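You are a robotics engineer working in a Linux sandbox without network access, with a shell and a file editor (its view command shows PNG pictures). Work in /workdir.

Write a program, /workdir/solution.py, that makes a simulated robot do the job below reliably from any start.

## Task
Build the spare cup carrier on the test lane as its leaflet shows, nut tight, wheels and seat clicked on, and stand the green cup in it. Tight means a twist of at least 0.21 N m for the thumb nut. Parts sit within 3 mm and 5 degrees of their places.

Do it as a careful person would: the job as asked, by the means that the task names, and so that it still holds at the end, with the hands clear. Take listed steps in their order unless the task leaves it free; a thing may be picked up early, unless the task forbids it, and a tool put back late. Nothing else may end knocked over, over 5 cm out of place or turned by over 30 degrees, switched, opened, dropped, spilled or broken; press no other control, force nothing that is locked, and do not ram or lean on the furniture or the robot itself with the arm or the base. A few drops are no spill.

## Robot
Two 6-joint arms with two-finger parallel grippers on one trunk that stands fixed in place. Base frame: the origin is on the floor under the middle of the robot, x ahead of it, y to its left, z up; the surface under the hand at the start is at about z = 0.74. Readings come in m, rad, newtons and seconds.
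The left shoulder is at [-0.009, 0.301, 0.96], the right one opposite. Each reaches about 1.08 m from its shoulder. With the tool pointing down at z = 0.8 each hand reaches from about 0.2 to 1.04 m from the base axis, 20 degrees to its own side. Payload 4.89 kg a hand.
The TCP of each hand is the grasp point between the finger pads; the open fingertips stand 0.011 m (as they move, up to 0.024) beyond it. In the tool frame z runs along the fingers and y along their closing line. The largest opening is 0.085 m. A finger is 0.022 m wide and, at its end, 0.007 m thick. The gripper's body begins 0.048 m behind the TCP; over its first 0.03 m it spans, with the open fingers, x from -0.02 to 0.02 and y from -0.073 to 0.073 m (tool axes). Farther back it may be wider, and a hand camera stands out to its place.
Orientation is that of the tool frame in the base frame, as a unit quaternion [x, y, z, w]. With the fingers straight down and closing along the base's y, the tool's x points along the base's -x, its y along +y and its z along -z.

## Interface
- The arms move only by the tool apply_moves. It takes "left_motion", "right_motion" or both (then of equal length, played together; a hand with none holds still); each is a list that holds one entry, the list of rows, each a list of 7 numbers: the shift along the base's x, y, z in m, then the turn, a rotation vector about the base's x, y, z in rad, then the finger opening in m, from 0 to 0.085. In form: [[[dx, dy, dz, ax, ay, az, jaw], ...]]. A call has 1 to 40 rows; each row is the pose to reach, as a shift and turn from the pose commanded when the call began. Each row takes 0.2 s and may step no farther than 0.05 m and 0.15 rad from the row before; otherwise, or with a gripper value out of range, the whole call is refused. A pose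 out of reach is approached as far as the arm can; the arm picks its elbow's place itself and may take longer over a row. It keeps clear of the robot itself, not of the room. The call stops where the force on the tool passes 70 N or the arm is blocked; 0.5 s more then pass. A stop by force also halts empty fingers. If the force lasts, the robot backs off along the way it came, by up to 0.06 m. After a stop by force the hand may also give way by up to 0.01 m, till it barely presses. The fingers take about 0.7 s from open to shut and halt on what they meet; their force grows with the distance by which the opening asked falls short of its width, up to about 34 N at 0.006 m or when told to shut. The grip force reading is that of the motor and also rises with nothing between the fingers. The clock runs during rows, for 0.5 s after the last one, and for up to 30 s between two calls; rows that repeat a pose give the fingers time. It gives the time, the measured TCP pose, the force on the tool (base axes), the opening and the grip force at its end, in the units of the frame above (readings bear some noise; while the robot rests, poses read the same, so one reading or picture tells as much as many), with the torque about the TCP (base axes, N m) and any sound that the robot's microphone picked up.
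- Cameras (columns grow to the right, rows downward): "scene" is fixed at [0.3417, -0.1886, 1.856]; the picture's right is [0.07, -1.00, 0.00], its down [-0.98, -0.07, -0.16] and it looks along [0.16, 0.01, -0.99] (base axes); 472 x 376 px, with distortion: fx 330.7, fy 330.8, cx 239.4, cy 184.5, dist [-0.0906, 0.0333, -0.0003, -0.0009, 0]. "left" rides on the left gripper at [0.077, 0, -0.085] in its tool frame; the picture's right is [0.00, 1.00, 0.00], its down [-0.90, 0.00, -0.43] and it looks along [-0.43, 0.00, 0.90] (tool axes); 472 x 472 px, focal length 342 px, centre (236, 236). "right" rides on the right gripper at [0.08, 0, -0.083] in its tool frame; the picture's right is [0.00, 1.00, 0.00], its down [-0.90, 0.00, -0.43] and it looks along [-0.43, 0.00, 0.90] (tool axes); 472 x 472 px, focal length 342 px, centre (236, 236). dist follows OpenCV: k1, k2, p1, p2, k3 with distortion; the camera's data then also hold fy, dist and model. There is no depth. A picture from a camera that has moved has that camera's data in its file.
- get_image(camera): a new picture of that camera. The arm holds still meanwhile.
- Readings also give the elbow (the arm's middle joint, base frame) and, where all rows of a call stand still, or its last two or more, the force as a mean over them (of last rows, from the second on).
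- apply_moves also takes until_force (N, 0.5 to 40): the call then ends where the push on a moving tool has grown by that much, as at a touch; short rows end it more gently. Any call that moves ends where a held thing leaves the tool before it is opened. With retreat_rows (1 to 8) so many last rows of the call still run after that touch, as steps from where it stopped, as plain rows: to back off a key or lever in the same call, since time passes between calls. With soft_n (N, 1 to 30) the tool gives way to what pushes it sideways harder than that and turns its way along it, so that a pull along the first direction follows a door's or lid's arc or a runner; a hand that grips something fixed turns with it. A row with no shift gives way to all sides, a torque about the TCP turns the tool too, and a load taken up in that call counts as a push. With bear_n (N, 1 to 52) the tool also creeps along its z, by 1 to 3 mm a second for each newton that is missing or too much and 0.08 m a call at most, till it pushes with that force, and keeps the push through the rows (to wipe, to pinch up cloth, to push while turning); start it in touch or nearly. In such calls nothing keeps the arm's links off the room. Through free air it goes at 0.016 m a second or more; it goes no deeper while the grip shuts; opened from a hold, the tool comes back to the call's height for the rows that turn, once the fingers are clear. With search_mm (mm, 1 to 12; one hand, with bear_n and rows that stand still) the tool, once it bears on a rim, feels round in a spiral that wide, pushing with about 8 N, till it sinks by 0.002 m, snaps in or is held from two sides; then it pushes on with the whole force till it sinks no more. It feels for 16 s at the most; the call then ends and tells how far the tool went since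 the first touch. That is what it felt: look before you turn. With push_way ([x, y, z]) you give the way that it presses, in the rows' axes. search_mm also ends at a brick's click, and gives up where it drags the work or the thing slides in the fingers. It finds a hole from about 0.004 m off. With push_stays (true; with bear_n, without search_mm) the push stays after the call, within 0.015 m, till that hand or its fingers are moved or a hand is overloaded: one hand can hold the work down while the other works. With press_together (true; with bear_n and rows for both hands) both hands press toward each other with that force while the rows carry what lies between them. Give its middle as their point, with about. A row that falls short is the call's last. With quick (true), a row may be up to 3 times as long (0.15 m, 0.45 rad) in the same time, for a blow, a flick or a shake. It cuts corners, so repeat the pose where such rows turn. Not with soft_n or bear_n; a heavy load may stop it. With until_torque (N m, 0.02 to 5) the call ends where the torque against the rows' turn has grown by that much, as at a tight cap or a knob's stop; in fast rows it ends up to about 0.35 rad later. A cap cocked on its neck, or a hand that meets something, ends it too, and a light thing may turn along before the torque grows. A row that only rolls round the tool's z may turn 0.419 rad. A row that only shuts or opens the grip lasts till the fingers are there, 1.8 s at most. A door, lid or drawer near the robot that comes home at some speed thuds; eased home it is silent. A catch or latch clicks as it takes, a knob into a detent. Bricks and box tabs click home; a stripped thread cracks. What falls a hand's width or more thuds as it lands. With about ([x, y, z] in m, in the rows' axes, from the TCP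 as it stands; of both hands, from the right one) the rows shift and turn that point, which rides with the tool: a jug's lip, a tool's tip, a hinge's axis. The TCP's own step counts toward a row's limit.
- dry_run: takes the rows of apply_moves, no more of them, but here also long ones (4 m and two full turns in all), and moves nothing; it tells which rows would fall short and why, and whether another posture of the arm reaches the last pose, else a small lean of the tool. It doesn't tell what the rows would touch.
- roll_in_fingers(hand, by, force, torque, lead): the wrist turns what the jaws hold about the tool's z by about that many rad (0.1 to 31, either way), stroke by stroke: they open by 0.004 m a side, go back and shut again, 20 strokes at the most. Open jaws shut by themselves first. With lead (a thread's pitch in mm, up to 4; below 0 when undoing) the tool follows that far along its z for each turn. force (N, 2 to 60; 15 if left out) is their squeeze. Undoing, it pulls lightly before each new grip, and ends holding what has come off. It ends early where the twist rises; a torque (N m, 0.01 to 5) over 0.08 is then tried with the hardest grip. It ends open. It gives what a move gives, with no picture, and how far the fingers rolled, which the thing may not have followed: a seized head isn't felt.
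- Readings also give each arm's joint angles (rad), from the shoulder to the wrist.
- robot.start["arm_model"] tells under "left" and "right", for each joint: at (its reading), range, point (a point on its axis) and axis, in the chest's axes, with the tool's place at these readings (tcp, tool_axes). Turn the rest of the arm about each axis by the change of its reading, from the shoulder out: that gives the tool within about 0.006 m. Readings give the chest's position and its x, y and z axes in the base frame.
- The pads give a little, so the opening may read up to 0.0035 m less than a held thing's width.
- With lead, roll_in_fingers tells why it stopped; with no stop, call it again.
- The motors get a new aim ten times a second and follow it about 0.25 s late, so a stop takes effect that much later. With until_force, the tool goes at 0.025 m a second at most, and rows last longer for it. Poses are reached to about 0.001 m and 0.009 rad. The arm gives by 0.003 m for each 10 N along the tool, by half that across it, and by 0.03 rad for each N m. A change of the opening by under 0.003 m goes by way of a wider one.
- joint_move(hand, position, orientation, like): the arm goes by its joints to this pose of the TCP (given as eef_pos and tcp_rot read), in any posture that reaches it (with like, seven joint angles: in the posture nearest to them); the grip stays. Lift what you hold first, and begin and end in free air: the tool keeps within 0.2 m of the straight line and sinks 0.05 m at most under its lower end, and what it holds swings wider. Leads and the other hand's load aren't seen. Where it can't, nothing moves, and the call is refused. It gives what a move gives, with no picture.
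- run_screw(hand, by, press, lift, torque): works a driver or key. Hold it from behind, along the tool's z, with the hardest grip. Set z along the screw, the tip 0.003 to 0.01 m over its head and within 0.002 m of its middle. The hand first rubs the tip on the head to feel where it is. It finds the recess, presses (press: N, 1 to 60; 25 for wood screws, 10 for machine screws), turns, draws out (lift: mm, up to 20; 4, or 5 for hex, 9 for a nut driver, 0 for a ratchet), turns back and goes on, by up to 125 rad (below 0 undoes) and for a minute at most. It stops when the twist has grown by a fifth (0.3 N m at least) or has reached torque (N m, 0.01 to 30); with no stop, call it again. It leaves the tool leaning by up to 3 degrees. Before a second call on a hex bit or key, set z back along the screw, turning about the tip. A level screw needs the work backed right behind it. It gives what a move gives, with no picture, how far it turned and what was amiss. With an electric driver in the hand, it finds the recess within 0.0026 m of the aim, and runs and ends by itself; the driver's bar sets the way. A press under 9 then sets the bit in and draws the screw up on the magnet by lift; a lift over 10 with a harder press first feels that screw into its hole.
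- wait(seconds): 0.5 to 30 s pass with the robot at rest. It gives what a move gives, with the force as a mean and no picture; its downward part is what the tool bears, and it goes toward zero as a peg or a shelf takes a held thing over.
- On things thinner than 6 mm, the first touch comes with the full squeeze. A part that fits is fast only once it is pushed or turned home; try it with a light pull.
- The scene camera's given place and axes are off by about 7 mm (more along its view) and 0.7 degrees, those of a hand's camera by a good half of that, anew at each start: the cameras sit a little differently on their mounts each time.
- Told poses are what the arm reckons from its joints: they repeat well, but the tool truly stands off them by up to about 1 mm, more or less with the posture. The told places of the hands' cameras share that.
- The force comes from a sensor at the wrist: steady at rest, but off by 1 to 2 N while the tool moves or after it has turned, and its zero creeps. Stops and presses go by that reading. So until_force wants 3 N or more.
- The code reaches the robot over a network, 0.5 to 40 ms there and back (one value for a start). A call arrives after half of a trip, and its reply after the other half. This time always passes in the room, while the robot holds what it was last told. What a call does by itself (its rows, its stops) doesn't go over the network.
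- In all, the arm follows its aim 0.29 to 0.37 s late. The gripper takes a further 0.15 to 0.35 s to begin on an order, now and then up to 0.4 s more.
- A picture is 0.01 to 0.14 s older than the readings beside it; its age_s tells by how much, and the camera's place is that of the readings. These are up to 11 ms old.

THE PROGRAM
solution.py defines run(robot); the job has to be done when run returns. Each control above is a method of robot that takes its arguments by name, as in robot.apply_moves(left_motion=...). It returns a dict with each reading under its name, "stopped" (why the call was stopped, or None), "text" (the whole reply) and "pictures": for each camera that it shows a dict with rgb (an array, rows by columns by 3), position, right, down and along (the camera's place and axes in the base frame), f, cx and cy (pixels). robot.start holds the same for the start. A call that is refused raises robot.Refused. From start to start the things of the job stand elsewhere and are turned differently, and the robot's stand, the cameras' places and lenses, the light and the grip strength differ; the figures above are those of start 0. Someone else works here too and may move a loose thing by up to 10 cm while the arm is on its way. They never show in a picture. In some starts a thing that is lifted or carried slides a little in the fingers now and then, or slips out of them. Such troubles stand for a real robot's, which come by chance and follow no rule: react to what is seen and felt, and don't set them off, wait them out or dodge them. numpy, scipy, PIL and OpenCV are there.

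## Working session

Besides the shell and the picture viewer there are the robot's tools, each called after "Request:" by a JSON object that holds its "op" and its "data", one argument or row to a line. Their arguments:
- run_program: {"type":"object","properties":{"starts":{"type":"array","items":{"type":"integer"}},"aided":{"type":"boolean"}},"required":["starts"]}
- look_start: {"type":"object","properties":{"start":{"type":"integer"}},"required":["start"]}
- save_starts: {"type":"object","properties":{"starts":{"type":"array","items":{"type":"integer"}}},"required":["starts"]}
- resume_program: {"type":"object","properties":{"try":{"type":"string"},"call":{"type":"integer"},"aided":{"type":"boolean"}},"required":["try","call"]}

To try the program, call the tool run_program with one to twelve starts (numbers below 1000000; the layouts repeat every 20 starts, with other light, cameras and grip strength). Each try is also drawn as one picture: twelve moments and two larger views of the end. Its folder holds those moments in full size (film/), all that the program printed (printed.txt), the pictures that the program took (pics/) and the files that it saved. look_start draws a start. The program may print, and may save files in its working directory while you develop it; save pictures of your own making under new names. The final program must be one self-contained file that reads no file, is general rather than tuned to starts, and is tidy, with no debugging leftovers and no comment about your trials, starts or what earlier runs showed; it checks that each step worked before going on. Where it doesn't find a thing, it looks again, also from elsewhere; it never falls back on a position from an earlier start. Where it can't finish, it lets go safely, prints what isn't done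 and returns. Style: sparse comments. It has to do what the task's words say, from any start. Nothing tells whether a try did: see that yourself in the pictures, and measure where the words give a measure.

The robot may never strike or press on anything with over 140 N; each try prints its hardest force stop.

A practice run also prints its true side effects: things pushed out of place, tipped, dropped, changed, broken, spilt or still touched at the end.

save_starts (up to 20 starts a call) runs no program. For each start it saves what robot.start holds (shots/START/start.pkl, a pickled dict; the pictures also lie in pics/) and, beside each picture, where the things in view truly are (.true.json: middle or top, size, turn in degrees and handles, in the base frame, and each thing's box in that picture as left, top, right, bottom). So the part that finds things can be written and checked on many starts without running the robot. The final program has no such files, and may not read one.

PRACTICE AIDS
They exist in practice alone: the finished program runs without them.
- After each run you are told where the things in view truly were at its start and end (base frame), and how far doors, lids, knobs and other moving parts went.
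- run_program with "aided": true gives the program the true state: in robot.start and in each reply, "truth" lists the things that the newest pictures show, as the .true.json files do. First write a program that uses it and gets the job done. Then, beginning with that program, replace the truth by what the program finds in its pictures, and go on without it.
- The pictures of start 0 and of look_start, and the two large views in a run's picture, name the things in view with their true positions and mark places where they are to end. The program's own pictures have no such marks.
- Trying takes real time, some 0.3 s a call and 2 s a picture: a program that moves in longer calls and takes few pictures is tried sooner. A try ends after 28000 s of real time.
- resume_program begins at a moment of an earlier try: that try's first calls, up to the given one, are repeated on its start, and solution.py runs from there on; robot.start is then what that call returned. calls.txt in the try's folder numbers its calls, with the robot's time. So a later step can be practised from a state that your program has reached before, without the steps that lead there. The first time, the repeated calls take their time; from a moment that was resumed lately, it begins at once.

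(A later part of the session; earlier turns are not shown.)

Request:
{"op": "run_program", "data": {
  "starts": [20,21,22,23,24,25,26,27,28,29],
  "aided": true
}}

```text
start 20: the program ran to its end; ended at 9 s after 3 calls; force stops 0; side effects: none; picture: runs/017_start20/film.png
truly, at the start (base frame, m): belt clamp middle [0.518, -0.436, 0.761], turned 54.0 degrees; carrier sled middle [0.383, 0.128, 0.761], turned -124.0 degrees; drum seal middle [0.723, -0.013, 0.752], turned -83.0 degrees; carrier drum middle [0.74, 0.245, 0.759], turned -139.0 degrees; ballast weight middle [0.496, -0.137, 0.751], turned -125.0 degrees; sensor slug middle [0.595, -0.409, 0.753], turned 137.0 degrees; ballast weight middle [0.43, -0.435, 0.751], turned 8.0 degrees; sensor slug middle [0.359, -0.475, 0.753], turned 48.0 degrees; test cup middle [0.704, -0.361, 0.793], turned 147.0 degrees; guide wheel middle [0.866, -0.394, 0.747], turned -52.0 degrees; guide wheel middle [0.392, -0.042, 0.747], turned 163.0 degrees; guide wheel middle [0.713, -0.475, 0.747], turned 23.0 degrees; guide wheel middle [0.819, -0.353, 0.747], turned -7.0 degrees; thumb nut middle [0.445, -0.27, 0.747], turned 50.0 degrees; cup seat middle [0.712, -0.187, 0.754], turned 93.0 degrees; seal rest middle [0.723, -0.013, 0.745], turned -83.0 degrees
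truly, at the end (base frame, m): belt clamp middle [0.518, -0.436, 0.761], turned 54.0 degrees; carrier sled middle [0.383, 0.128, 0.761], turned -124.0 degrees; drum seal middle [0.723, -0.013, 0.752], turned -83.0 degrees; carrier drum middle [0.74, 0.245, 0.759], turned -139.0 degrees; ballast weight middle [0.496, -0.137, 0.751], turned -125.0 degrees; sensor slug middle [0.595, -0.409, 0.753], turned 137.0 degrees; ballast weight middle [0.43, -0.435, 0.751], turned 8.0 degrees; sensor slug middle [0.359, -0.475, 0.753], turned 48.0 degrees; test cup middle [0.704, -0.361, 0.793], turned 147.0 degrees; guide wheel middle [0.866, -0.394, 0.747], turned -52.0 degrees; guide wheel middle [0.392, -0.042, 0.747], turned 163.0 degrees; guide wheel middle [0.713, -0.475, 0.747], turned 23.0 degrees; guide wheel middle [0.819, -0.353, 0.747], turned -7.0 degrees; thumb nut middle [0.445, -0.27, 0.747], turned 50.0 degrees; cup seat middle [0.712, -0.187, 0.754], turned 93.0 degrees; seal rest middle [0.723, -0.013, 0.745], turned -83.0 degrees
KeyError: 'left_tcp_rot'
calls 3 sim 9 cpu 5

start 21: the program ran to its end; ended at 8 s after 3 calls; force stops 0; side effects: none; picture: runs/017_start21/film.png
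truly, at the start (base frame, m): belt clamp middle [0.422, -0.422, 0.761], turned -164.0 degrees; carrier sled middle [0.63, 0.077, 0.761], turned 51.0 degrees; drum seal middle [0.808, -0.09, 0.752], turned -88.0 degrees; carrier drum middle [0.868, 0.167, 0.759], turned 1.0 degrees; ballast weight middle [0.583, -0.361, 0.751], turned -28.0 degrees; sensor slug middle [0.588, -0.538, 0.753], turned -20.0 degrees; ballast weight middle [0.981, -0.436, 0.751], turned 115.0 degrees; sensor slug middle [0.52, -0.337, 0.753], turned -76.0 degrees; test cup middle [0.885, -0.435, 0.793], turned -99.0 degrees; guide wheel middle [0.525, -0.148, 0.747], turned -72.0 degrees; guide wheel middle [0.765, -0.406, 0.747], turned -107.0 degrees; guide wheel middle [0.606, -0.295, 0.747], turned -139.0 degrees; guide wheel middle [0.836, -0.541, 0.747], turned -165.0 degrees; thumb nut middle [0.663, -0.499, 0.747], turned -59.0 degrees; cup seat middle [0.822, -0.245, 0.754], turned 90.0 degrees
truly, at the end (base frame, m): belt clamp middle [0.422, -0.422, 0.761], turned -164.0 degrees; carrier sled middle [0.63, 0.077, 0.761], turned 51.0 degrees; drum seal middle [0.808, -0.09, 0.752], turned -88.0 degrees; carrier drum middle [0.868, 0.167, 0.759], turned 1.0 degrees; ballast weight middle [0.583, -0.361, 0.751], turned -28.0 degrees; sensor slug middle [0.588, -0.538, 0.753], turned -20.0 degrees; ballast weight middle [0.981, -0.436, 0.751], turned 115.0 degrees; sensor slug middle [0.52, -0.337, 0.753], turned -76.0 degrees; test cup middle [0.885, -0.435, 0.793], turned -99.0 degrees; guide wheel middle [0.525, -0.148, 0.747], turned -72.0 degrees; guide wheel middle [0.765, -0.406, 0.747], turned -107.0 degrees; guide wheel middle [0.606, -0.295, 0.747], turned -139.0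 degrees; guide wheel middle [0.836, -0.541, 0.747], turned -165.0 degrees; thumb nut middle [0.663, -0.499, 0.747], turned -59.0 degrees; cup seat middle [0.822, -0.245, 0.754], turned 90.0 degrees; seal rest middle [0.808, -0.09, 0.745], turned -88.0 degrees
KeyError: 'left_tcp_rot'
calls 3 sim 8 cpu 4

start 22: the program ran to its end; ended at 8 s after 3 calls; force stops 0; side effects: none; picture: runs/017_start22/film.png
truly, at the start (base frame, m): belt clamp middle [0.751, -0.303, 0.761], turned 93.0 degrees; carrier sled middle [0.769, 0.156, 0.761], turned -40.0 degrees; drum seal middle [0.964, -0.092, 0.752], turned -113.0 degrees; carrier drum middle [0.941, 0.143, 0.759], turned 88.0 degrees; ballast weight middle [0.703, -0.344, 0.751], turned -166.0 degrees; sensor slug middle [0.633, -0.182, 0.753], turned 86.0 degrees; ballast weight middle [0.853, -0.423, 0.751], turned -28.0 degrees; sensor slug middle [0.748, -0.08, 0.753], turned 76.0 degrees; test cup middle [1.035, -0.445, 0.793], turned -52.0 degrees; guide wheel middle [0.697, -0.441, 0.747], turned -20.0 degrees; guide wheel middle [0.66, -0.119, 0.747], turned 52.0 degrees; guide wheel middle [0.745, -0.039, 0.747], turned -52.0 degrees; guide wheel middle [0.692, -0.167, 0.747], turned -29.0 degrees; thumb nut middle [0.895, -0.493, 0.747], turned 177.0 degrees; cup seat middle [0.929, -0.265, 0.754], turned 120.0 degrees
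truly, at the end (base frame, m): belt clamp middle [0.751, -0.303, 0.761], turned 93.0 degrees; carrier sled middle [0.769, 0.156, 0.761], turned -40.0 degrees; drum seal middle [0.964, -0.092, 0.752], turned -113.0 degrees; carrier drum middle [0.941, 0.143, 0.759], turned 88.0 degrees; ballast weight middle [0.703, -0.344, 0.751], turned -166.0 degrees; sensor slug middle [0.633, -0.182, 0.753], turned 86.0 degrees; ballast weight middle [0.853, -0.423, 0.751], turned -28.0 degrees; sensor slug middle [0.748, -0.08, 0.753], turned 76.0 degrees; test cup middle [1.035, -0.445, 0.793], turned -52.0 degrees; guide wheel middle [0.697, -0.441, 0.747], turned -20.0 degrees; guide wheel middle [0.66, -0.119, 0.747], turned 52.0 degrees; guide wheel middle [0.745, -0.039, 0.747], turned -52.0 degrees; guide wheel middle [0.692, -0.167, 0.747], turned -29.0 degrees; thumb nut middle [0.895, -0.493, 0.747], turned 177.0 degrees; cup seat middle [0.929, -0.265, 0.754], turned 120.0 degrees; seal rest middle [0.964, -0.092, 0.745], turned -113.0 degrees
KeyError: 'left_tcp_rot'
calls 3 sim 8 cpu 4

start 23: the program ran to its end; ended at 8 s after 3 calls; force stops 0; side effects: none; picture: runs/017_start23/film.png
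truly, at the start (base frame, m): belt clamp middle [0.478, -0.467, 0.761], turned -6.0 degrees; carrier sled middle [0.566, 0.181, 0.761], turned -172.0 degrees; drum seal middle [0.809, 0.033, 0.752], turned -120.0 degrees; carrier drum middle [0.767, 0.203, 0.759], turned -176.0 degrees; ballast weight middle [0.571, 0.025, 0.751], turned -25.0 degrees; sensor slug middle [0.91, -0.436, 0.753], turned -151.0 degrees; ballast weight middle [0.618, -0.426, 0.751], turned -49.0 degrees; sensor slug middle [0.573, -0.584, 0.753], turned 37.0 degrees; test cup middle [0.565, -0.276, 0.793], turned 53.0 degrees; guide wheel middle [0.82, -0.558, 0.747], turned -132.0 degrees; guide wheel middle [0.693, -0.407, 0.747], turned -83.0 degrees; guide wheel middle [0.669, -0.363, 0.747], turned 171.0 degrees; guide wheel middle [0.713, -0.548, 0.747], turned 84.0 degrees; thumb nut middle [0.555, -0.157, 0.747], turned 179.0 degrees; cup seat middle [0.8, -0.29, 0.754], turned 102.0 degrees; seal rest middle [0.809, 0.033, 0.745], turned -120.0 degrees
truly, at the end (base frame, m): belt clamp middle [0.478, -0.467, 0.761], turned -6.0 degrees; carrier sled middle [0.566, 0.181, 0.761], turned -172.0 degrees; drum seal middle [0.809, 0.033, 0.752], turned -120.0 degrees; ballast weight middle [0.571, 0.025, 0.751], turned -25.0 degrees; sensor slug middle [0.91, -0.436, 0.753], turned -151.0 degrees; ballast weight middle [0.618, -0.426, 0.751], turned -49.0 degrees; sensor slug middle [0.573, -0.584, 0.753], turned 37.0 degrees; test cup middle [0.565, -0.276, 0.793], turned 53.0 degrees; guide wheel middle [0.82, -0.558, 0.747], turned -132.0 degrees; guide wheel middle [0.693, -0.407, 0.747], turned -83.0 degrees; guide wheel middle [0.669, -0.363, 0.747], turned 171.0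 degrees; guide wheel middle [0.713, -0.548, 0.747], turned 84.0 degrees; thumb nut middle [0.555, -0.157, 0.747], turned 179.0 degrees; cup seat middle [0.8, -0.29, 0.754], turned 102.0 degrees; seal rest middle [0.809, 0.033, 0.745], turned -120.0 degrees; carrier leaflet middle [0.994, -0.14, 0.873], turned -90.0 degrees
KeyError: 'left_tcp_rot'
calls 3 sim 8 cpu 5

start 24: the program ran to its end; ended at 8 s after 3 calls; force stops 0; side effects: none; picture: runs/017_start24/film.png
truly, at the start (base frame, m): belt clamp middle [0.625, -0.575, 0.761], turned -16.0 degrees; carrier sled middle [0.459, 0.014, 0.761], turned 83.0 degrees; drum seal middle [0.708, -0.097, 0.752], turned -91.0 degrees; carrier drum middle [0.688, 0.175, 0.759], turned 167.0 degrees; ballast weight middle [0.55, -0.346, 0.751], turned -65.0 degrees; sensor slug middle [0.382, -0.415, 0.753], turned 6.0 degrees; ballast weight middle [0.489, -0.465, 0.751], turned 162.0 degrees; sensor slug middle [0.427, -0.124, 0.753], turned -68.0 degrees; test cup middle [0.714, -0.48, 0.793], turned 19.0 degrees; guide wheel middle [0.379, -0.491, 0.747], turned -97.0 degrees; guide wheel middle [0.314, -0.518, 0.747], turned 49.0 degrees; guide wheel middle [0.527, -0.27, 0.747], turned 157.0 degrees; guide wheel middle [0.57, -0.446, 0.747], turned 121.0 degrees; thumb nut middle [0.495, -0.321, 0.747], turned -115.0 degrees; cup seat middle [0.707, -0.297, 0.754], turned 73.0 degrees; seal rest middle [0.708, -0.097, 0.745], turned -91.0 degrees
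truly, at the end (base frame, m): belt clamp middle [0.625, -0.575, 0.761], turned -16.0 degrees; carrier sled middle [0.459, 0.014, 0.761], turned 83.0 degrees; drum seal middle [0.708, -0.097, 0.752], turned -91.0 degrees; carrier drum middle [0.688, 0.175, 0.759], turned 167.0 degrees; ballast weight middle [0.55, -0.346, 0.751], turned -65.0 degrees; sensor slug middle [0.382, -0.415, 0.753], turned 6.0 degrees; ballast weight middle [0.489, -0.465, 0.751], turned 162.0 degrees; sensor slug middle [0.427, -0.124, 0.753], turned -68.0 degrees; test cup middle [0.714, -0.48, 0.793], turned 19.0 degrees; guide wheel middle [0.379, -0.491, 0.747], turned -97.0 degrees; guide wheel middle [0.314, -0.518, 0.747], turned 49.0 degrees; guide wheel middle [0.527, -0.27, 0.747], turned 157.0 degrees; guide wheel middle [0.57, -0.446, 0.747], turned 121.0 degrees; thumb nut middle [0.495, -0.321, 0.747], turned -115.0 degrees; cup seat middle [0.707, -0.297, 0.754], turned 73.0 degrees; seal rest middle [0.708, -0.097, 0.745], turned -91.0 degrees
KeyError: 'left_tcp_rot'
calls 3 sim 8 cpu 4

start 25: the program ran to its end; ended at 9 s after 3 calls; force stops 0; side effects: none; picture: runs/017_start25/film.png
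truly, at the start (base frame, m): belt clamp middle [0.465, -0.449, 0.761], turned 118.0 degrees; carrier sled middle [0.55, 0.199, 0.761], turned -16.0 degrees; drum seal middle [0.771, 0.034, 0.752], turned -79.0 degrees; carrier drum middle [0.763, 0.298, 0.759], turned -77.0 degrees; ballast weight middle [0.733, -0.115, 0.751], turned 78.0 degrees; sensor slug middle [0.554, -0.526, 0.753], turned 118.0 degrees; ballast weight middle [0.49, -0.054, 0.751], turned -72.0 degrees; sensor slug middle [0.842, -0.343, 0.753], turned 18.0 degrees; test cup middle [0.745, -0.473, 0.793], turned -64.0 degrees; guide wheel middle [0.457, -0.138, 0.747], turned -85.0 degrees; guide wheel middle [0.574, -0.452, 0.747], turned -3.0 degrees; guide wheel middle [0.513, -0.223, 0.747], turned 6.0 degrees; guide wheel middle [0.719, -0.183, 0.747], turned -122.0 degrees; thumb nut middle [0.57, -0.332, 0.747], turned -177.0 degrees; cup seat middle [0.707, -0.298, 0.754], turned 90.0 degrees; seal rest middle [0.771, 0.034, 0.745], turned -79.0 degrees
truly, at the end (base frame, m): belt clamp middle [0.465, -0.449, 0.761], turned 118.0 degrees; carrier sled middle [0.55, 0.199, 0.761], turned -16.0 degrees; drum seal middle [0.771, 0.034, 0.752], turned -79.0 degrees; carrier drum middle [0.763, 0.298, 0.759], turned -77.0 degrees; ballast weight middle [0.733, -0.115, 0.751], turned 78.0 degrees; sensor slug middle [0.554, -0.526, 0.753], turned 118.0 degrees; ballast weight middle [0.49, -0.054, 0.751], turned -72.0 degrees; sensor slug middle [0.842, -0.343, 0.753], turned 18.0 degrees; test cup middle [0.745, -0.473, 0.793], turned -64.0 degrees; guide wheel middle [0.457, -0.138, 0.747], turned -85.0 degrees; guide wheel middle [0.574, -0.452, 0.747], turned -3.0 degrees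; guide wheel middle [0.513, -0.223, 0.747], turned 6.0 degrees; guide wheel middle [0.719, -0.183, 0.747], turned -122.0 degrees; thumb nut middle [0.57, -0.332, 0.747], turned -177.0 degrees; cup seat middle [0.707, -0.298, 0.754], turned 90.0 degrees; seal rest middle [0.771, 0.034, 0.745], turned -79.0 degrees
KeyError: 'left_tcp_rot'
calls 3 sim 9 cpu 5

start 26: the program ran to its end; ended at 8 s after 3 calls; force stops 0; side effects: none; picture: runs/017_start26/film.png
truly, at the start (base frame, m): belt clamp middle [0.613, -0.416, 0.761], turned -167.0 degrees; carrier sled middle [0.416, 0.166, 0.761], turned 168.0 degrees; drum seal middle [0.712, 0.009, 0.752], turned -82.0 degrees; carrier drum middle [0.726, 0.214, 0.759], turned -173.0 degrees; ballast weight middle [0.753, -0.315, 0.751], turned -70.0 degrees; sensor slug middle [0.646, -0.501, 0.753], turned 158.0 degrees; ballast weight middle [0.337, -0.364, 0.751], turned -73.0 degrees; sensor slug middle [0.458, -0.188, 0.753], turned 140.0 degrees; test cup middle [0.551, -0.51, 0.793], turned 15.0 degrees; guide wheel middle [0.611, -0.325, 0.747], turned -100.0 degrees; guide wheel middle [0.44, -0.324, 0.747], turned -18.0 degrees; guide wheel middle [0.726, -0.452, 0.747], turned 102.0 degrees; guide wheel middle [0.51, -0.323, 0.747], turned -102.0 degrees; thumb nut middle [0.553, -0.269, 0.747], turned -71.0 degrees; cup seat middle [0.712, -0.185, 0.754], turned 85.0 degrees; seal rest middle [0.712, 0.009, 0.745], turned -82.0 degrees
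truly, at the end (base frame, m): belt clamp middle [0.613, -0.416, 0.761], turned -167.0 degrees; carrier sled middle [0.416, 0.166, 0.761], turned 168.0 degrees; drum seal middle [0.712, 0.009, 0.752], turned -82.0 degrees; carrier drum middle [0.726, 0.214, 0.759], turned -173.0 degrees; ballast weight middle [0.753, -0.315, 0.751], turned -70.0 degrees; sensor slug middle [0.646, -0.501, 0.753], turned 158.0 degrees; ballast weight middle [0.337, -0.364, 0.751], turned -73.0 degrees; sensor slug middle [0.458, -0.188, 0.753], turned 140.0 degrees; test cup middle [0.551, -0.51, 0.793], turned 15.0 degrees; guide wheel middle [0.611, -0.325, 0.747], turned -100.0 degrees; guide wheel middle [0.44, -0.324, 0.747], turned -18.0 degrees; guide wheel middle [0.726, -0.452, 0.747], turned 102.0 degrees; guide wheel middle [0.51, -0.323, 0.747], turned -102.0 degrees; thumb nut middle [0.553, -0.269, 0.747], turned -71.0 degrees; cup seat middle [0.712, -0.185, 0.754], turned 85.0 degrees; seal rest middle [0.712, 0.009, 0.745], turned -82.0 degrees
KeyError: 'left_tcp_rot'
calls 3 sim 8 cpu 4

start 27: the program ran to its end; ended at 9 s after 4 calls; force stops 0; side effects: none; picture: runs/017_start27/film.png
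truly, at the start (base frame, m): belt clamp middle [0.944, -0.385, 0.761], turned -170.0 degrees; carrier sled middle [0.705, 0.18, 0.761], turned -144.0 degrees; drum seal middle [0.874, -0.002, 0.752], turned -90.0 degrees; carrier drum middle [0.943, 0.259, 0.759], turned 177.0 degrees; ballast weight middle [0.842, -0.276, 0.751], turned -138.0 degrees; sensor slug middle [0.592, -0.131, 0.753], turned -22.0 degrees; ballast weight middle [0.666, -0.225, 0.751], turned 126.0 degrees; sensor slug middle [0.925, -0.325, 0.753], turned 73.0 degrees; test cup middle [0.889, -0.47, 0.793], turned -84.0 degrees; guide wheel middle [0.535, -0.13, 0.747], turned -123.0 degrees; guide wheel middle [0.51, -0.251, 0.747], turned 38.0 degrees; guide wheel middle [0.619, -0.317, 0.747], turned -70.0 degrees; guide wheel middle [0.666, -0.3, 0.747], turned -85.0 degrees; thumb nut middle [0.674, -0.515, 0.747], turned 76.0 degrees; cup seat middle [0.867, -0.175, 0.754], turned 86.0 degrees; orange valve cap middle [0.662, 0.42, 0.756], turned 90.0 degrees
truly, at the end (base frame, m): belt clamp middle [0.944, -0.385, 0.761], turned -170.0 degrees; carrier sled middle [0.705, 0.18, 0.761], turned -144.0 degrees; drum seal middle [0.874, -0.002, 0.752], turned -90.0 degrees; carrier drum middle [0.943, 0.259, 0.759], turned 177.0 degrees; ballast weight middle [0.842, -0.276, 0.751], turned -138.0 degrees; sensor slug middle [0.592, -0.131, 0.753], turned -22.0 degrees; ballast weight middle [0.666, -0.225, 0.751], turned 126.0 degrees; sensor slug middle [0.925, -0.325, 0.753], turned 73.0 degrees; test cup middle [0.889, -0.47, 0.793], turned -84.0 degrees; guide wheel middle [0.535, -0.13, 0.747], turned -123.0 degrees; guide wheel middle [0.51, -0.251, 0.747], turned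 38.0 degrees; guide wheel middle [0.619, -0.317, 0.747], turned -70.0 degrees; guide wheel middle [0.666, -0.3, 0.747], turned -85.0 degrees; thumb nut middle [0.674, -0.515, 0.747], turned 76.0 degrees; cup seat middle [0.867, -0.175, 0.754], turned 86.0 degrees; seal rest middle [0.874, -0.002, 0.745], turned -90.0 degrees
KeyError: 'left_tcp_rot'
calls 4 sim 9 cpu 4

start 28: the program ran to its end; ended at 9 s after 3 calls; force stops 0; side effects: none; picture: runs/017_start28/film.png
truly, at the start (base frame, m): belt clamp middle [0.56, -0.324, 0.761], turned -170.0 degrees; carrier sled middle [0.631, 0.121, 0.761], turned -105.0 degrees; drum seal middle [0.845, 0.085, 0.752], turned -81.0 degrees; carrier drum middle [0.85, 0.256, 0.759], turned 176.0 degrees; ballast weight middle [0.629, -0.211, 0.751], turned -125.0 degrees; sensor slug middle [0.546, -0.267, 0.753], turned 158.0 degrees; ballast weight middle [0.508, -0.191, 0.751], turned 60.0 degrees; sensor slug middle [0.827, -0.389, 0.753], turned -32.0 degrees; test cup middle [0.952, -0.393, 0.793], turned 33.0 degrees; guide wheel middle [0.705, -0.369, 0.747], turned -45.0 degrees; guide wheel middle [0.596, -0.152, 0.747], turned 93.0 degrees; guide wheel middle [0.614, 0.002, 0.747], turned 141.0 degrees; guide wheel middle [0.577, -0.484, 0.747], turned 44.0 degrees; thumb nut middle [0.719, -0.29, 0.747], turned -173.0 degrees; cup seat middle [0.86, -0.166, 0.754], turned 100.0 degrees; seal rest middle [0.845, 0.085, 0.745], turned -81.0 degrees
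truly, at the end (base frame, m): belt clamp middle [0.56, -0.324, 0.761], turned -170.0 degrees; carrier sled middle [0.631, 0.121, 0.761], turned -105.0 degrees; drum seal middle [0.845, 0.085, 0.752], turned -81.0 degrees; carrier drum middle [0.85, 0.256, 0.759], turned 176.0 degrees; ballast weight middle [0.629, -0.211, 0.751], turned -125.0 degrees; sensor slug middle [0.546, -0.267, 0.753], turned 158.0 degrees; ballast weight middle [0.508, -0.191, 0.751], turned 60.0 degrees; sensor slug middle [0.827, -0.389, 0.753], turned -32.0 degrees; test cup middle [0.952, -0.393, 0.793], turned 33.0 degrees; guide wheel middle [0.705, -0.369, 0.747], turned -45.0 degrees; guide wheel middle [0.596, -0.152, 0.747], turned 93.0 degrees; guide wheel middle [0.577, -0.484, 0.747], turned 44.0 degrees; thumb nut middle [0.719, -0.29, 0.747], turned -173.0 degrees; cup seat middle [0.86, -0.166, 0.754], turned 100.0 degrees; seal rest middle [0.845, 0.085, 0.745], turned -81.0 degrees; carrier leaflet middle [1.044, -0.09, 0.873], turned -90.0 degrees
KeyError: 'left_tcp_rot'
calls 3 sim 8 cpu 5

start 29: the program ran to its end; ended at 10 s after 3 calls; force stops 0; side effects: none; picture: runs/017_start29/film.png
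truly, at the start (base frame, m): belt clamp middle [0.643, -0.592, 0.761], turned 163.0 degrees; carrier sled middle [0.575, 0.012, 0.761], turned -76.0 degrees; drum seal middle [0.815, -0.085, 0.752], turned -71.0 degrees; carrier drum middle [0.754, 0.129, 0.759], turned 58.0 degrees; ballast weight middle [0.517, -0.277, 0.751], turned -68.0 degrees; sensor slug middle [0.479, -0.327, 0.753], turned 114.0 degrees; ballast weight middle [0.584, -0.482, 0.751], turned 151.0 degrees; sensor slug middle [0.694, -0.378, 0.753], turned -64.0 degrees; test cup middle [0.87, -0.564, 0.793], turned 4.0 degrees; guide wheel middle [0.555, -0.115, 0.747], turned -142.0 degrees; guide wheel middle [0.468, -0.232, 0.747], turned 131.0 degrees; guide wheel middle [0.775, -0.525, 0.747], turned 171.0 degrees; guide wheel middle [0.716, -0.529, 0.747], turned -1.0 degrees; thumb nut middle [0.599, -0.211, 0.747], turned 20.0 degrees; cup seat middle [0.813, -0.283, 0.754], turned 89.0 degrees; seal rest middle [0.815, -0.085, 0.745], turned -71.0 degrees
truly, at the end (base frame, m): belt clamp middle [0.643, -0.592, 0.761], turned 163.0 degrees; carrier sled middle [0.575, 0.012, 0.761], turned -76.0 degrees; drum seal middle [0.815, -0.085, 0.752], turned -71.0 degrees; carrier drum middle [0.754, 0.129, 0.759], turned 58.0 degrees; ballast weight middle [0.517, -0.277, 0.751], turned -68.0 degrees; sensor slug middle [0.479, -0.327, 0.753], turned 114.0 degrees; ballast weight middle [0.584, -0.482, 0.751], turned 151.0 degrees; sensor slug middle [0.694, -0.378, 0.753], turned -64.0 degrees; test cup middle [0.87, -0.564, 0.793], turned 4.0 degrees; guide wheel middle [0.555, -0.115, 0.747], turned -142.0 degrees; guide wheel middle [0.468, -0.232, 0.747], turned 131.0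 degrees; guide wheel middle [0.775, -0.525, 0.747], turned 171.0 degrees; guide wheel middle [0.716, -0.529, 0.747], turned -1.0 degrees; thumb nut middle [0.599, -0.211, 0.747], turned 20.0 degrees; cup seat middle [0.813, -0.283, 0.754], turned 89.0 degrees; seal rest middle [0.815, -0.085, 0.745], turned -71.0 degrees
KeyError: 'left_tcp_rot'
calls 3 sim 10 cpu 5
```

```bash
cd /workdir; ls; wc -l src/*; cat build.sh; cat src/d_arm.py
```

```text
__pycache__
ba0.py
base.py
build.sh
camlib.py
debug_cfg.py
dev.py
ex1.py
ex2.py
ex3.py
lanes.pkl
m1.png
m2.png
meas.npy
meas.py
mont.py
pics
room.py
runs
shots
show.py
sol_prev.py
solution.py
src
src_016
start0
sum.py
t1.py
t10.py
t11.py
t12.py
t13.py
t14.py
t15.py
t16.py
t17.py
t18.py
t19.py
t2.py
t20.py
t21.py
t3.py
t4.py
t5.py
t6.py
t7.py
t8.py
t9.py
tab.py
tri.py
  189 src/a_geom.py
   48 src/b_parts.py
  184 src/c_vision.py
  210 src/d_arm.py
  128 src/e_room.py
  201 src/f_bench.py
  164 src/g_scout.py
  166 src/h_grasps.py
  125 src/i_job.py
  192 src/j_build.py
   10 src/y_run.py
  148 src/z_debug.py
 1765 total
#!/bin/bash
# ./build.sh [final]
cd /workdir
if [ "$1" = final ]; then cat src/[a-y]_*.py > solution.py; else cat src/[a-z]_*.py > solution.py; fi
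python3 -m py_compile solution.py && wc -l solution.py


class Trouble(Exception):
    """Something went otherwise than planned."""


class Misplaced(Trouble):
    """A part is not where it was taken to be."""


class Failure(Exception):
    """The job cannot go on."""


OPEN = 0.085
DOWN = np.diag([-1.0, 1.0, -1.0])
BALL = np.array([way for way in itertools.product((-1, 0, 1), repeat=3) if np.abs(way).sum() in (1, 3)], float)
BALL /= norm(BALL)[:, None]


def attitude(yaw, lean=0.0, roll=0.0):
    """The tool pointing down, leant about its closing line (camera up) and rolled across it."""
    return spin(yaw) @ turn([roll, 0, 0]) @ turn([0, lean, 0]) @ DOWN


def swing_and_yaw(R):
    axis = np.cross(-UP, R[:, 2])
    swing = axis / max(norm(axis), 1e-9) * np.arctan2(norm(axis), -R[2, 2])
    return swing, Pose((0, 0, 0), turn(-swing) @ R @ DOWN).yaw


def straight(start, end, step=0.04):
    shift, rotvec = end.p - start.p, turn_of(end.R @ start.R.T)
    count = int(max(1, np.ceil(norm(shift) / step), np.ceil(norm(rotvec) / 0.1)))
    return [start.moved(shift * k / count, rotvec * k / count) for k in range(1, count + 1)]


def sweep(start, end, laps, timing):
    """A straight way on which the tool turns early, evenly or late, with some extra laps of yaw."""
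    (swing0, yaw0), (swing1, yaw1) = swing_and_yaw(start.R), swing_and_yaw(end.R)
    yaw = wrap(yaw1 - yaw0) + 2 * np.pi * laps
    share = 1.0 if timing == 0 else 0.5
    count = int(max(1, np.ceil(norm(end.p - start.p) / 0.035), np.ceil((abs(yaw) + norm(swing1 - swing0)) / 0.13 / share)))
    poses = []
    for k in np.arange(1, count + 1) / count:
        done = np.clip((k - 0.5 * (timing > 0)) / share, 0, 1)
        R = turn(swing0 + done * (swing1 - swing0)) @ attitude(yaw0 + done * yaw)
        poses.append(Pose(start.p + k * (end.p - start.p), R))
    return poses


@functools.lru_cache(None)
def hand_points(jaw_mm):
    """Points on the fingers, and on the rest of the gripper, in the tool frame."""
    points = []
    for side in SIDES:
        cuts = finger_sections(jaw_mm * MM, side)
        for low, high in zip(cuts, cuts[1:]):
            for k in np.arange(0, 1, 4 * MM / (low[0, 2] - high[0, 2])):
                a, b, c, d = low + k * (high - low)
                for s, t in itertools.product(np.linspace(0, 1, 3), np.linspace(0, 1, 7)):
                    if s != 0.5 or t in (0, 1) or not points or (k == 0 and low is cuts[0]):
                        points.append((a + s * (b - a)) * (1 - t) + (d + s * (c - d)) * t)
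    palm = [(x, y, -48) for x in (-20, 0, 20) for y in np.linspace(-40, 40, 7)]
    body = [(r * np.cos(a), r * np.sin(a), z) for r, z in ((30, -66), (40, -78), (43, -90), (43, -110), (43, -135))
            for a in np.linspace(0, 2 * np.pi, 14, endpoint=False)]
    camera = [np.add(at, radius * BALL) for at, radius in (((50, 0, -105), 18), ((84, 0, -97), 26))]
    return np.array(points), np.vstack([palm, body, *camera]) * MM


def hand_outline(jaw, load=None):
    """A few points on the fingers and on what they hold, in the tool frame."""
    fingers, rest = hand_points(round(jaw / MM))
    return np.vstack([fingers[::9], rest[:21], *([] if load is None else [load[::3]])])


class Arm:
    def __init__(self, robot, side):
        self.robot, self.side = robot, side
        self.inward = 1 if side == 'right' else -1
        self.base = np.add(robot.start['chest position'], robot.start['arm_model'][side]['point'][0])
        self.offset, self.snaps = np.zeros(3), 0
        self.load, self.in_hand, self.holds, self.held_width = None, None, False, 0
        self.note(robot.start)
        self.jaw = OPEN
        self.calibrated, self.mount_error = False, Pose((0, 0, 0))
        self.mount = self.pose.inv() * camera_pose(robot.start['pictures'][side])
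        self.home = Pose(self.base + [0.29, 0.08 * self.inward - 0.04, 0.1], attitude(0))
        self.keep_off = np.zeros((0, 3))

    def note(self, reply):
        side = self.side
        turned = Rotation.from_quat(reply[side + '_tcp_rot']).as_matrix()
        self.pose = self.aim = Pose(reply[side + '_eef_pos'] + self.offset, turned)
        self.width, self.stopped, self.text = reply[side + '_grip_width'], reply['stopped'] or '', reply['text']
        self.holds &= self.width > self.held_width - 2.5 * MM and 'left the tool' not in self.stopped
        self.snaps += any(line.startswith('heard') and 'snap' in line for line in self.text.splitlines())

    def take(self, thing, in_hand):
        self.load, self.in_hand, self.holds, self.held_width = thing, in_hand, True, self.width

    def unload(self):
        """Takes note that the load is no longer in the hand."""
        self.load.pose = self.pose * self.in_hand
        self.load, self.holds = None, False

    def check_grip(self):
        if not self.holds:
            raise Trouble(f'the {self.load.kind} has slipped out of the fingers')

    @property
    def load_points(self):
        return self.load and self.in_hand(self.load.shape.points)

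    def load_above(self, goal):
        return self.pose(self.in_hand.p)[2] - goal.p[2]

    @property
    def outline(self):
        return hand_outline(max(self.jaw, self.width), self.load_points)

    def rebase(self, offset):
        self.offset, self.base = offset, self.base + offset
        self.pose = self.aim = self.aim.moved(offset)

    def look(self):
        reply, aim = self.robot.get_image(camera=self.side), self.aim
        self.note(reply)
        self.aim = aim
        return View(reply['pictures'][self.side], self)

    def play(self, poses, **options):
        """Runs poses as the rows of one call and tells whether it came to their end."""
        rows = [[*map(float, pose.p - self.aim.p), *map(float, turn_of(pose.R @ self.aim.R.T)), float(self.jaw)]
                for pose in poses]
        self.note(self.robot.apply_moves(**{self.side + '_motion': [rows]}, **options))
        if 'out of reach' in self.text:
            self.stopped = self.stopped or 'out of reach'
        if not self.stopped and 'bear_n' not in options:
            lag = self.pose.p - poses[-1].p, turn_of(self.pose.R @ poses[-1].R.T)
            share = 0.4 if norm(lag[0]) < 1.5 * MM and norm(lag[1]) < 0.02 else 0
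            self.aim = poses[-1].moved(share * lag[0], share * lag[1])
        return not self.stopped

    def follow(self, poses, **options):
        while poses:
            angles = [norm(turn_of(pose.R @ self.aim.R.T)) for pose in poses[:40]]
            count = next((k for k, angle in enumerate(angles) if angle > 1.9), len(angles))
            if not self.play(poses[:count], **options):
                return False
            poses = poses[count:]
        return True

    def move(self, poses):
        goal = poses[-1]
        if self.follow(poses) and norm(self.pose.p - goal.p) > 1.2 * MM:
            if self.play([self.aim] * 3) and norm(self.pose.p - goal.p) > 1.2 * MM:
                self.aim = self.pose
                self.follow(straight(self.aim, goal))
        if self.stopped or norm(self.pose.p - goal.p) > 5 * MM:
            self.aim = self.pose
            raise Trouble(f'the {self.side} arm did not get through ({self.stopped})')

    def feel(self, goal, force, step=2 * MM):
        """Moves to the goal until something is touched, and tells whether that happened."""
        return not self.follow(straight(self.aim, goal, step), until_force=force)

    def press(self, force, **options):
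        """Pushes straight down and ends barely touching."""
        if self.play([self.aim] * 8, bear_n=force, push_way=[0, 0, -1], **options):
            self.feel(self.aim.moved(-6 * MM * UP), 3, step=MM)

    def screw(self, angle, pitch, **options):
        self.note(self.robot.roll_in_fingers(hand=self.side, by=angle, lead=np.sign(angle) * pitch, **options))
        self.jaw = self.width

    def withdraw(self, pose):
        self.move(straight(self.aim, pose, 0.012))

    def grip(self, jaw):
        self.jaw = jaw
        self.play([self.aim])

    def joints(self, pose):
        """The elbow and wrist points and the last joint's angle for a tool pose, or None out of reach."""
        third = pose.p - 0.242 * pose.R[:, 2]
        x, y = (third - self.base)[:2]
        if np.hypot(x, y) < 0.25:
            return None
        heading = np.arctan2(y, x) - self.inward * np.arcsin(0.134 / np.hypot(x, y))
        ahead, across = spin(heading).T[:2]
        axis = np.cross(pose.R[:, 2], across)
        if norm(axis) < 0.35:
            return None
        axis /= norm(axis)
        second = third - 0.1 * axis
        first = second - self.inward * 0.127 * across
        out, up = (first - self.base) @ ahead, first[2] - self.base[2]
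        stretch = np.hypot(out, up)
        twist = np.arctan2(np.cross(axis, pose.R[:, 0]) @ pose.R[:, 2], -axis @ pose.R[:, 0])
        if not 0.18 < stretch < 0.811 or abs(twist) > 2.98:
            return None
        rise = np.arctan2(up, out) + np.arccos((0.425 ** 2 + stretch ** 2 - 0.392 ** 2) / (0.85 * stretch))
        elbow = self.base + 0.425 * (np.cos(rise) * ahead + np.sin(rise) * UP)
        spine = [elbow + k * (first - elbow) for k in np.linspace(0, 1, 7)]
        spine += [(first + second) / 2, second, second - 0.015 * axis, third, third - 0.015 * pose.R[:, 2],
                  third + 0.06 * pose.R[:, 2]]
        if (norm(self.keep_off[:, None] - [*spine, pose([0, 0, -0.06]), pose(self.mount.p)]) < 0.14).any():
            return None
        return np.array(spine), twist, stretch
```

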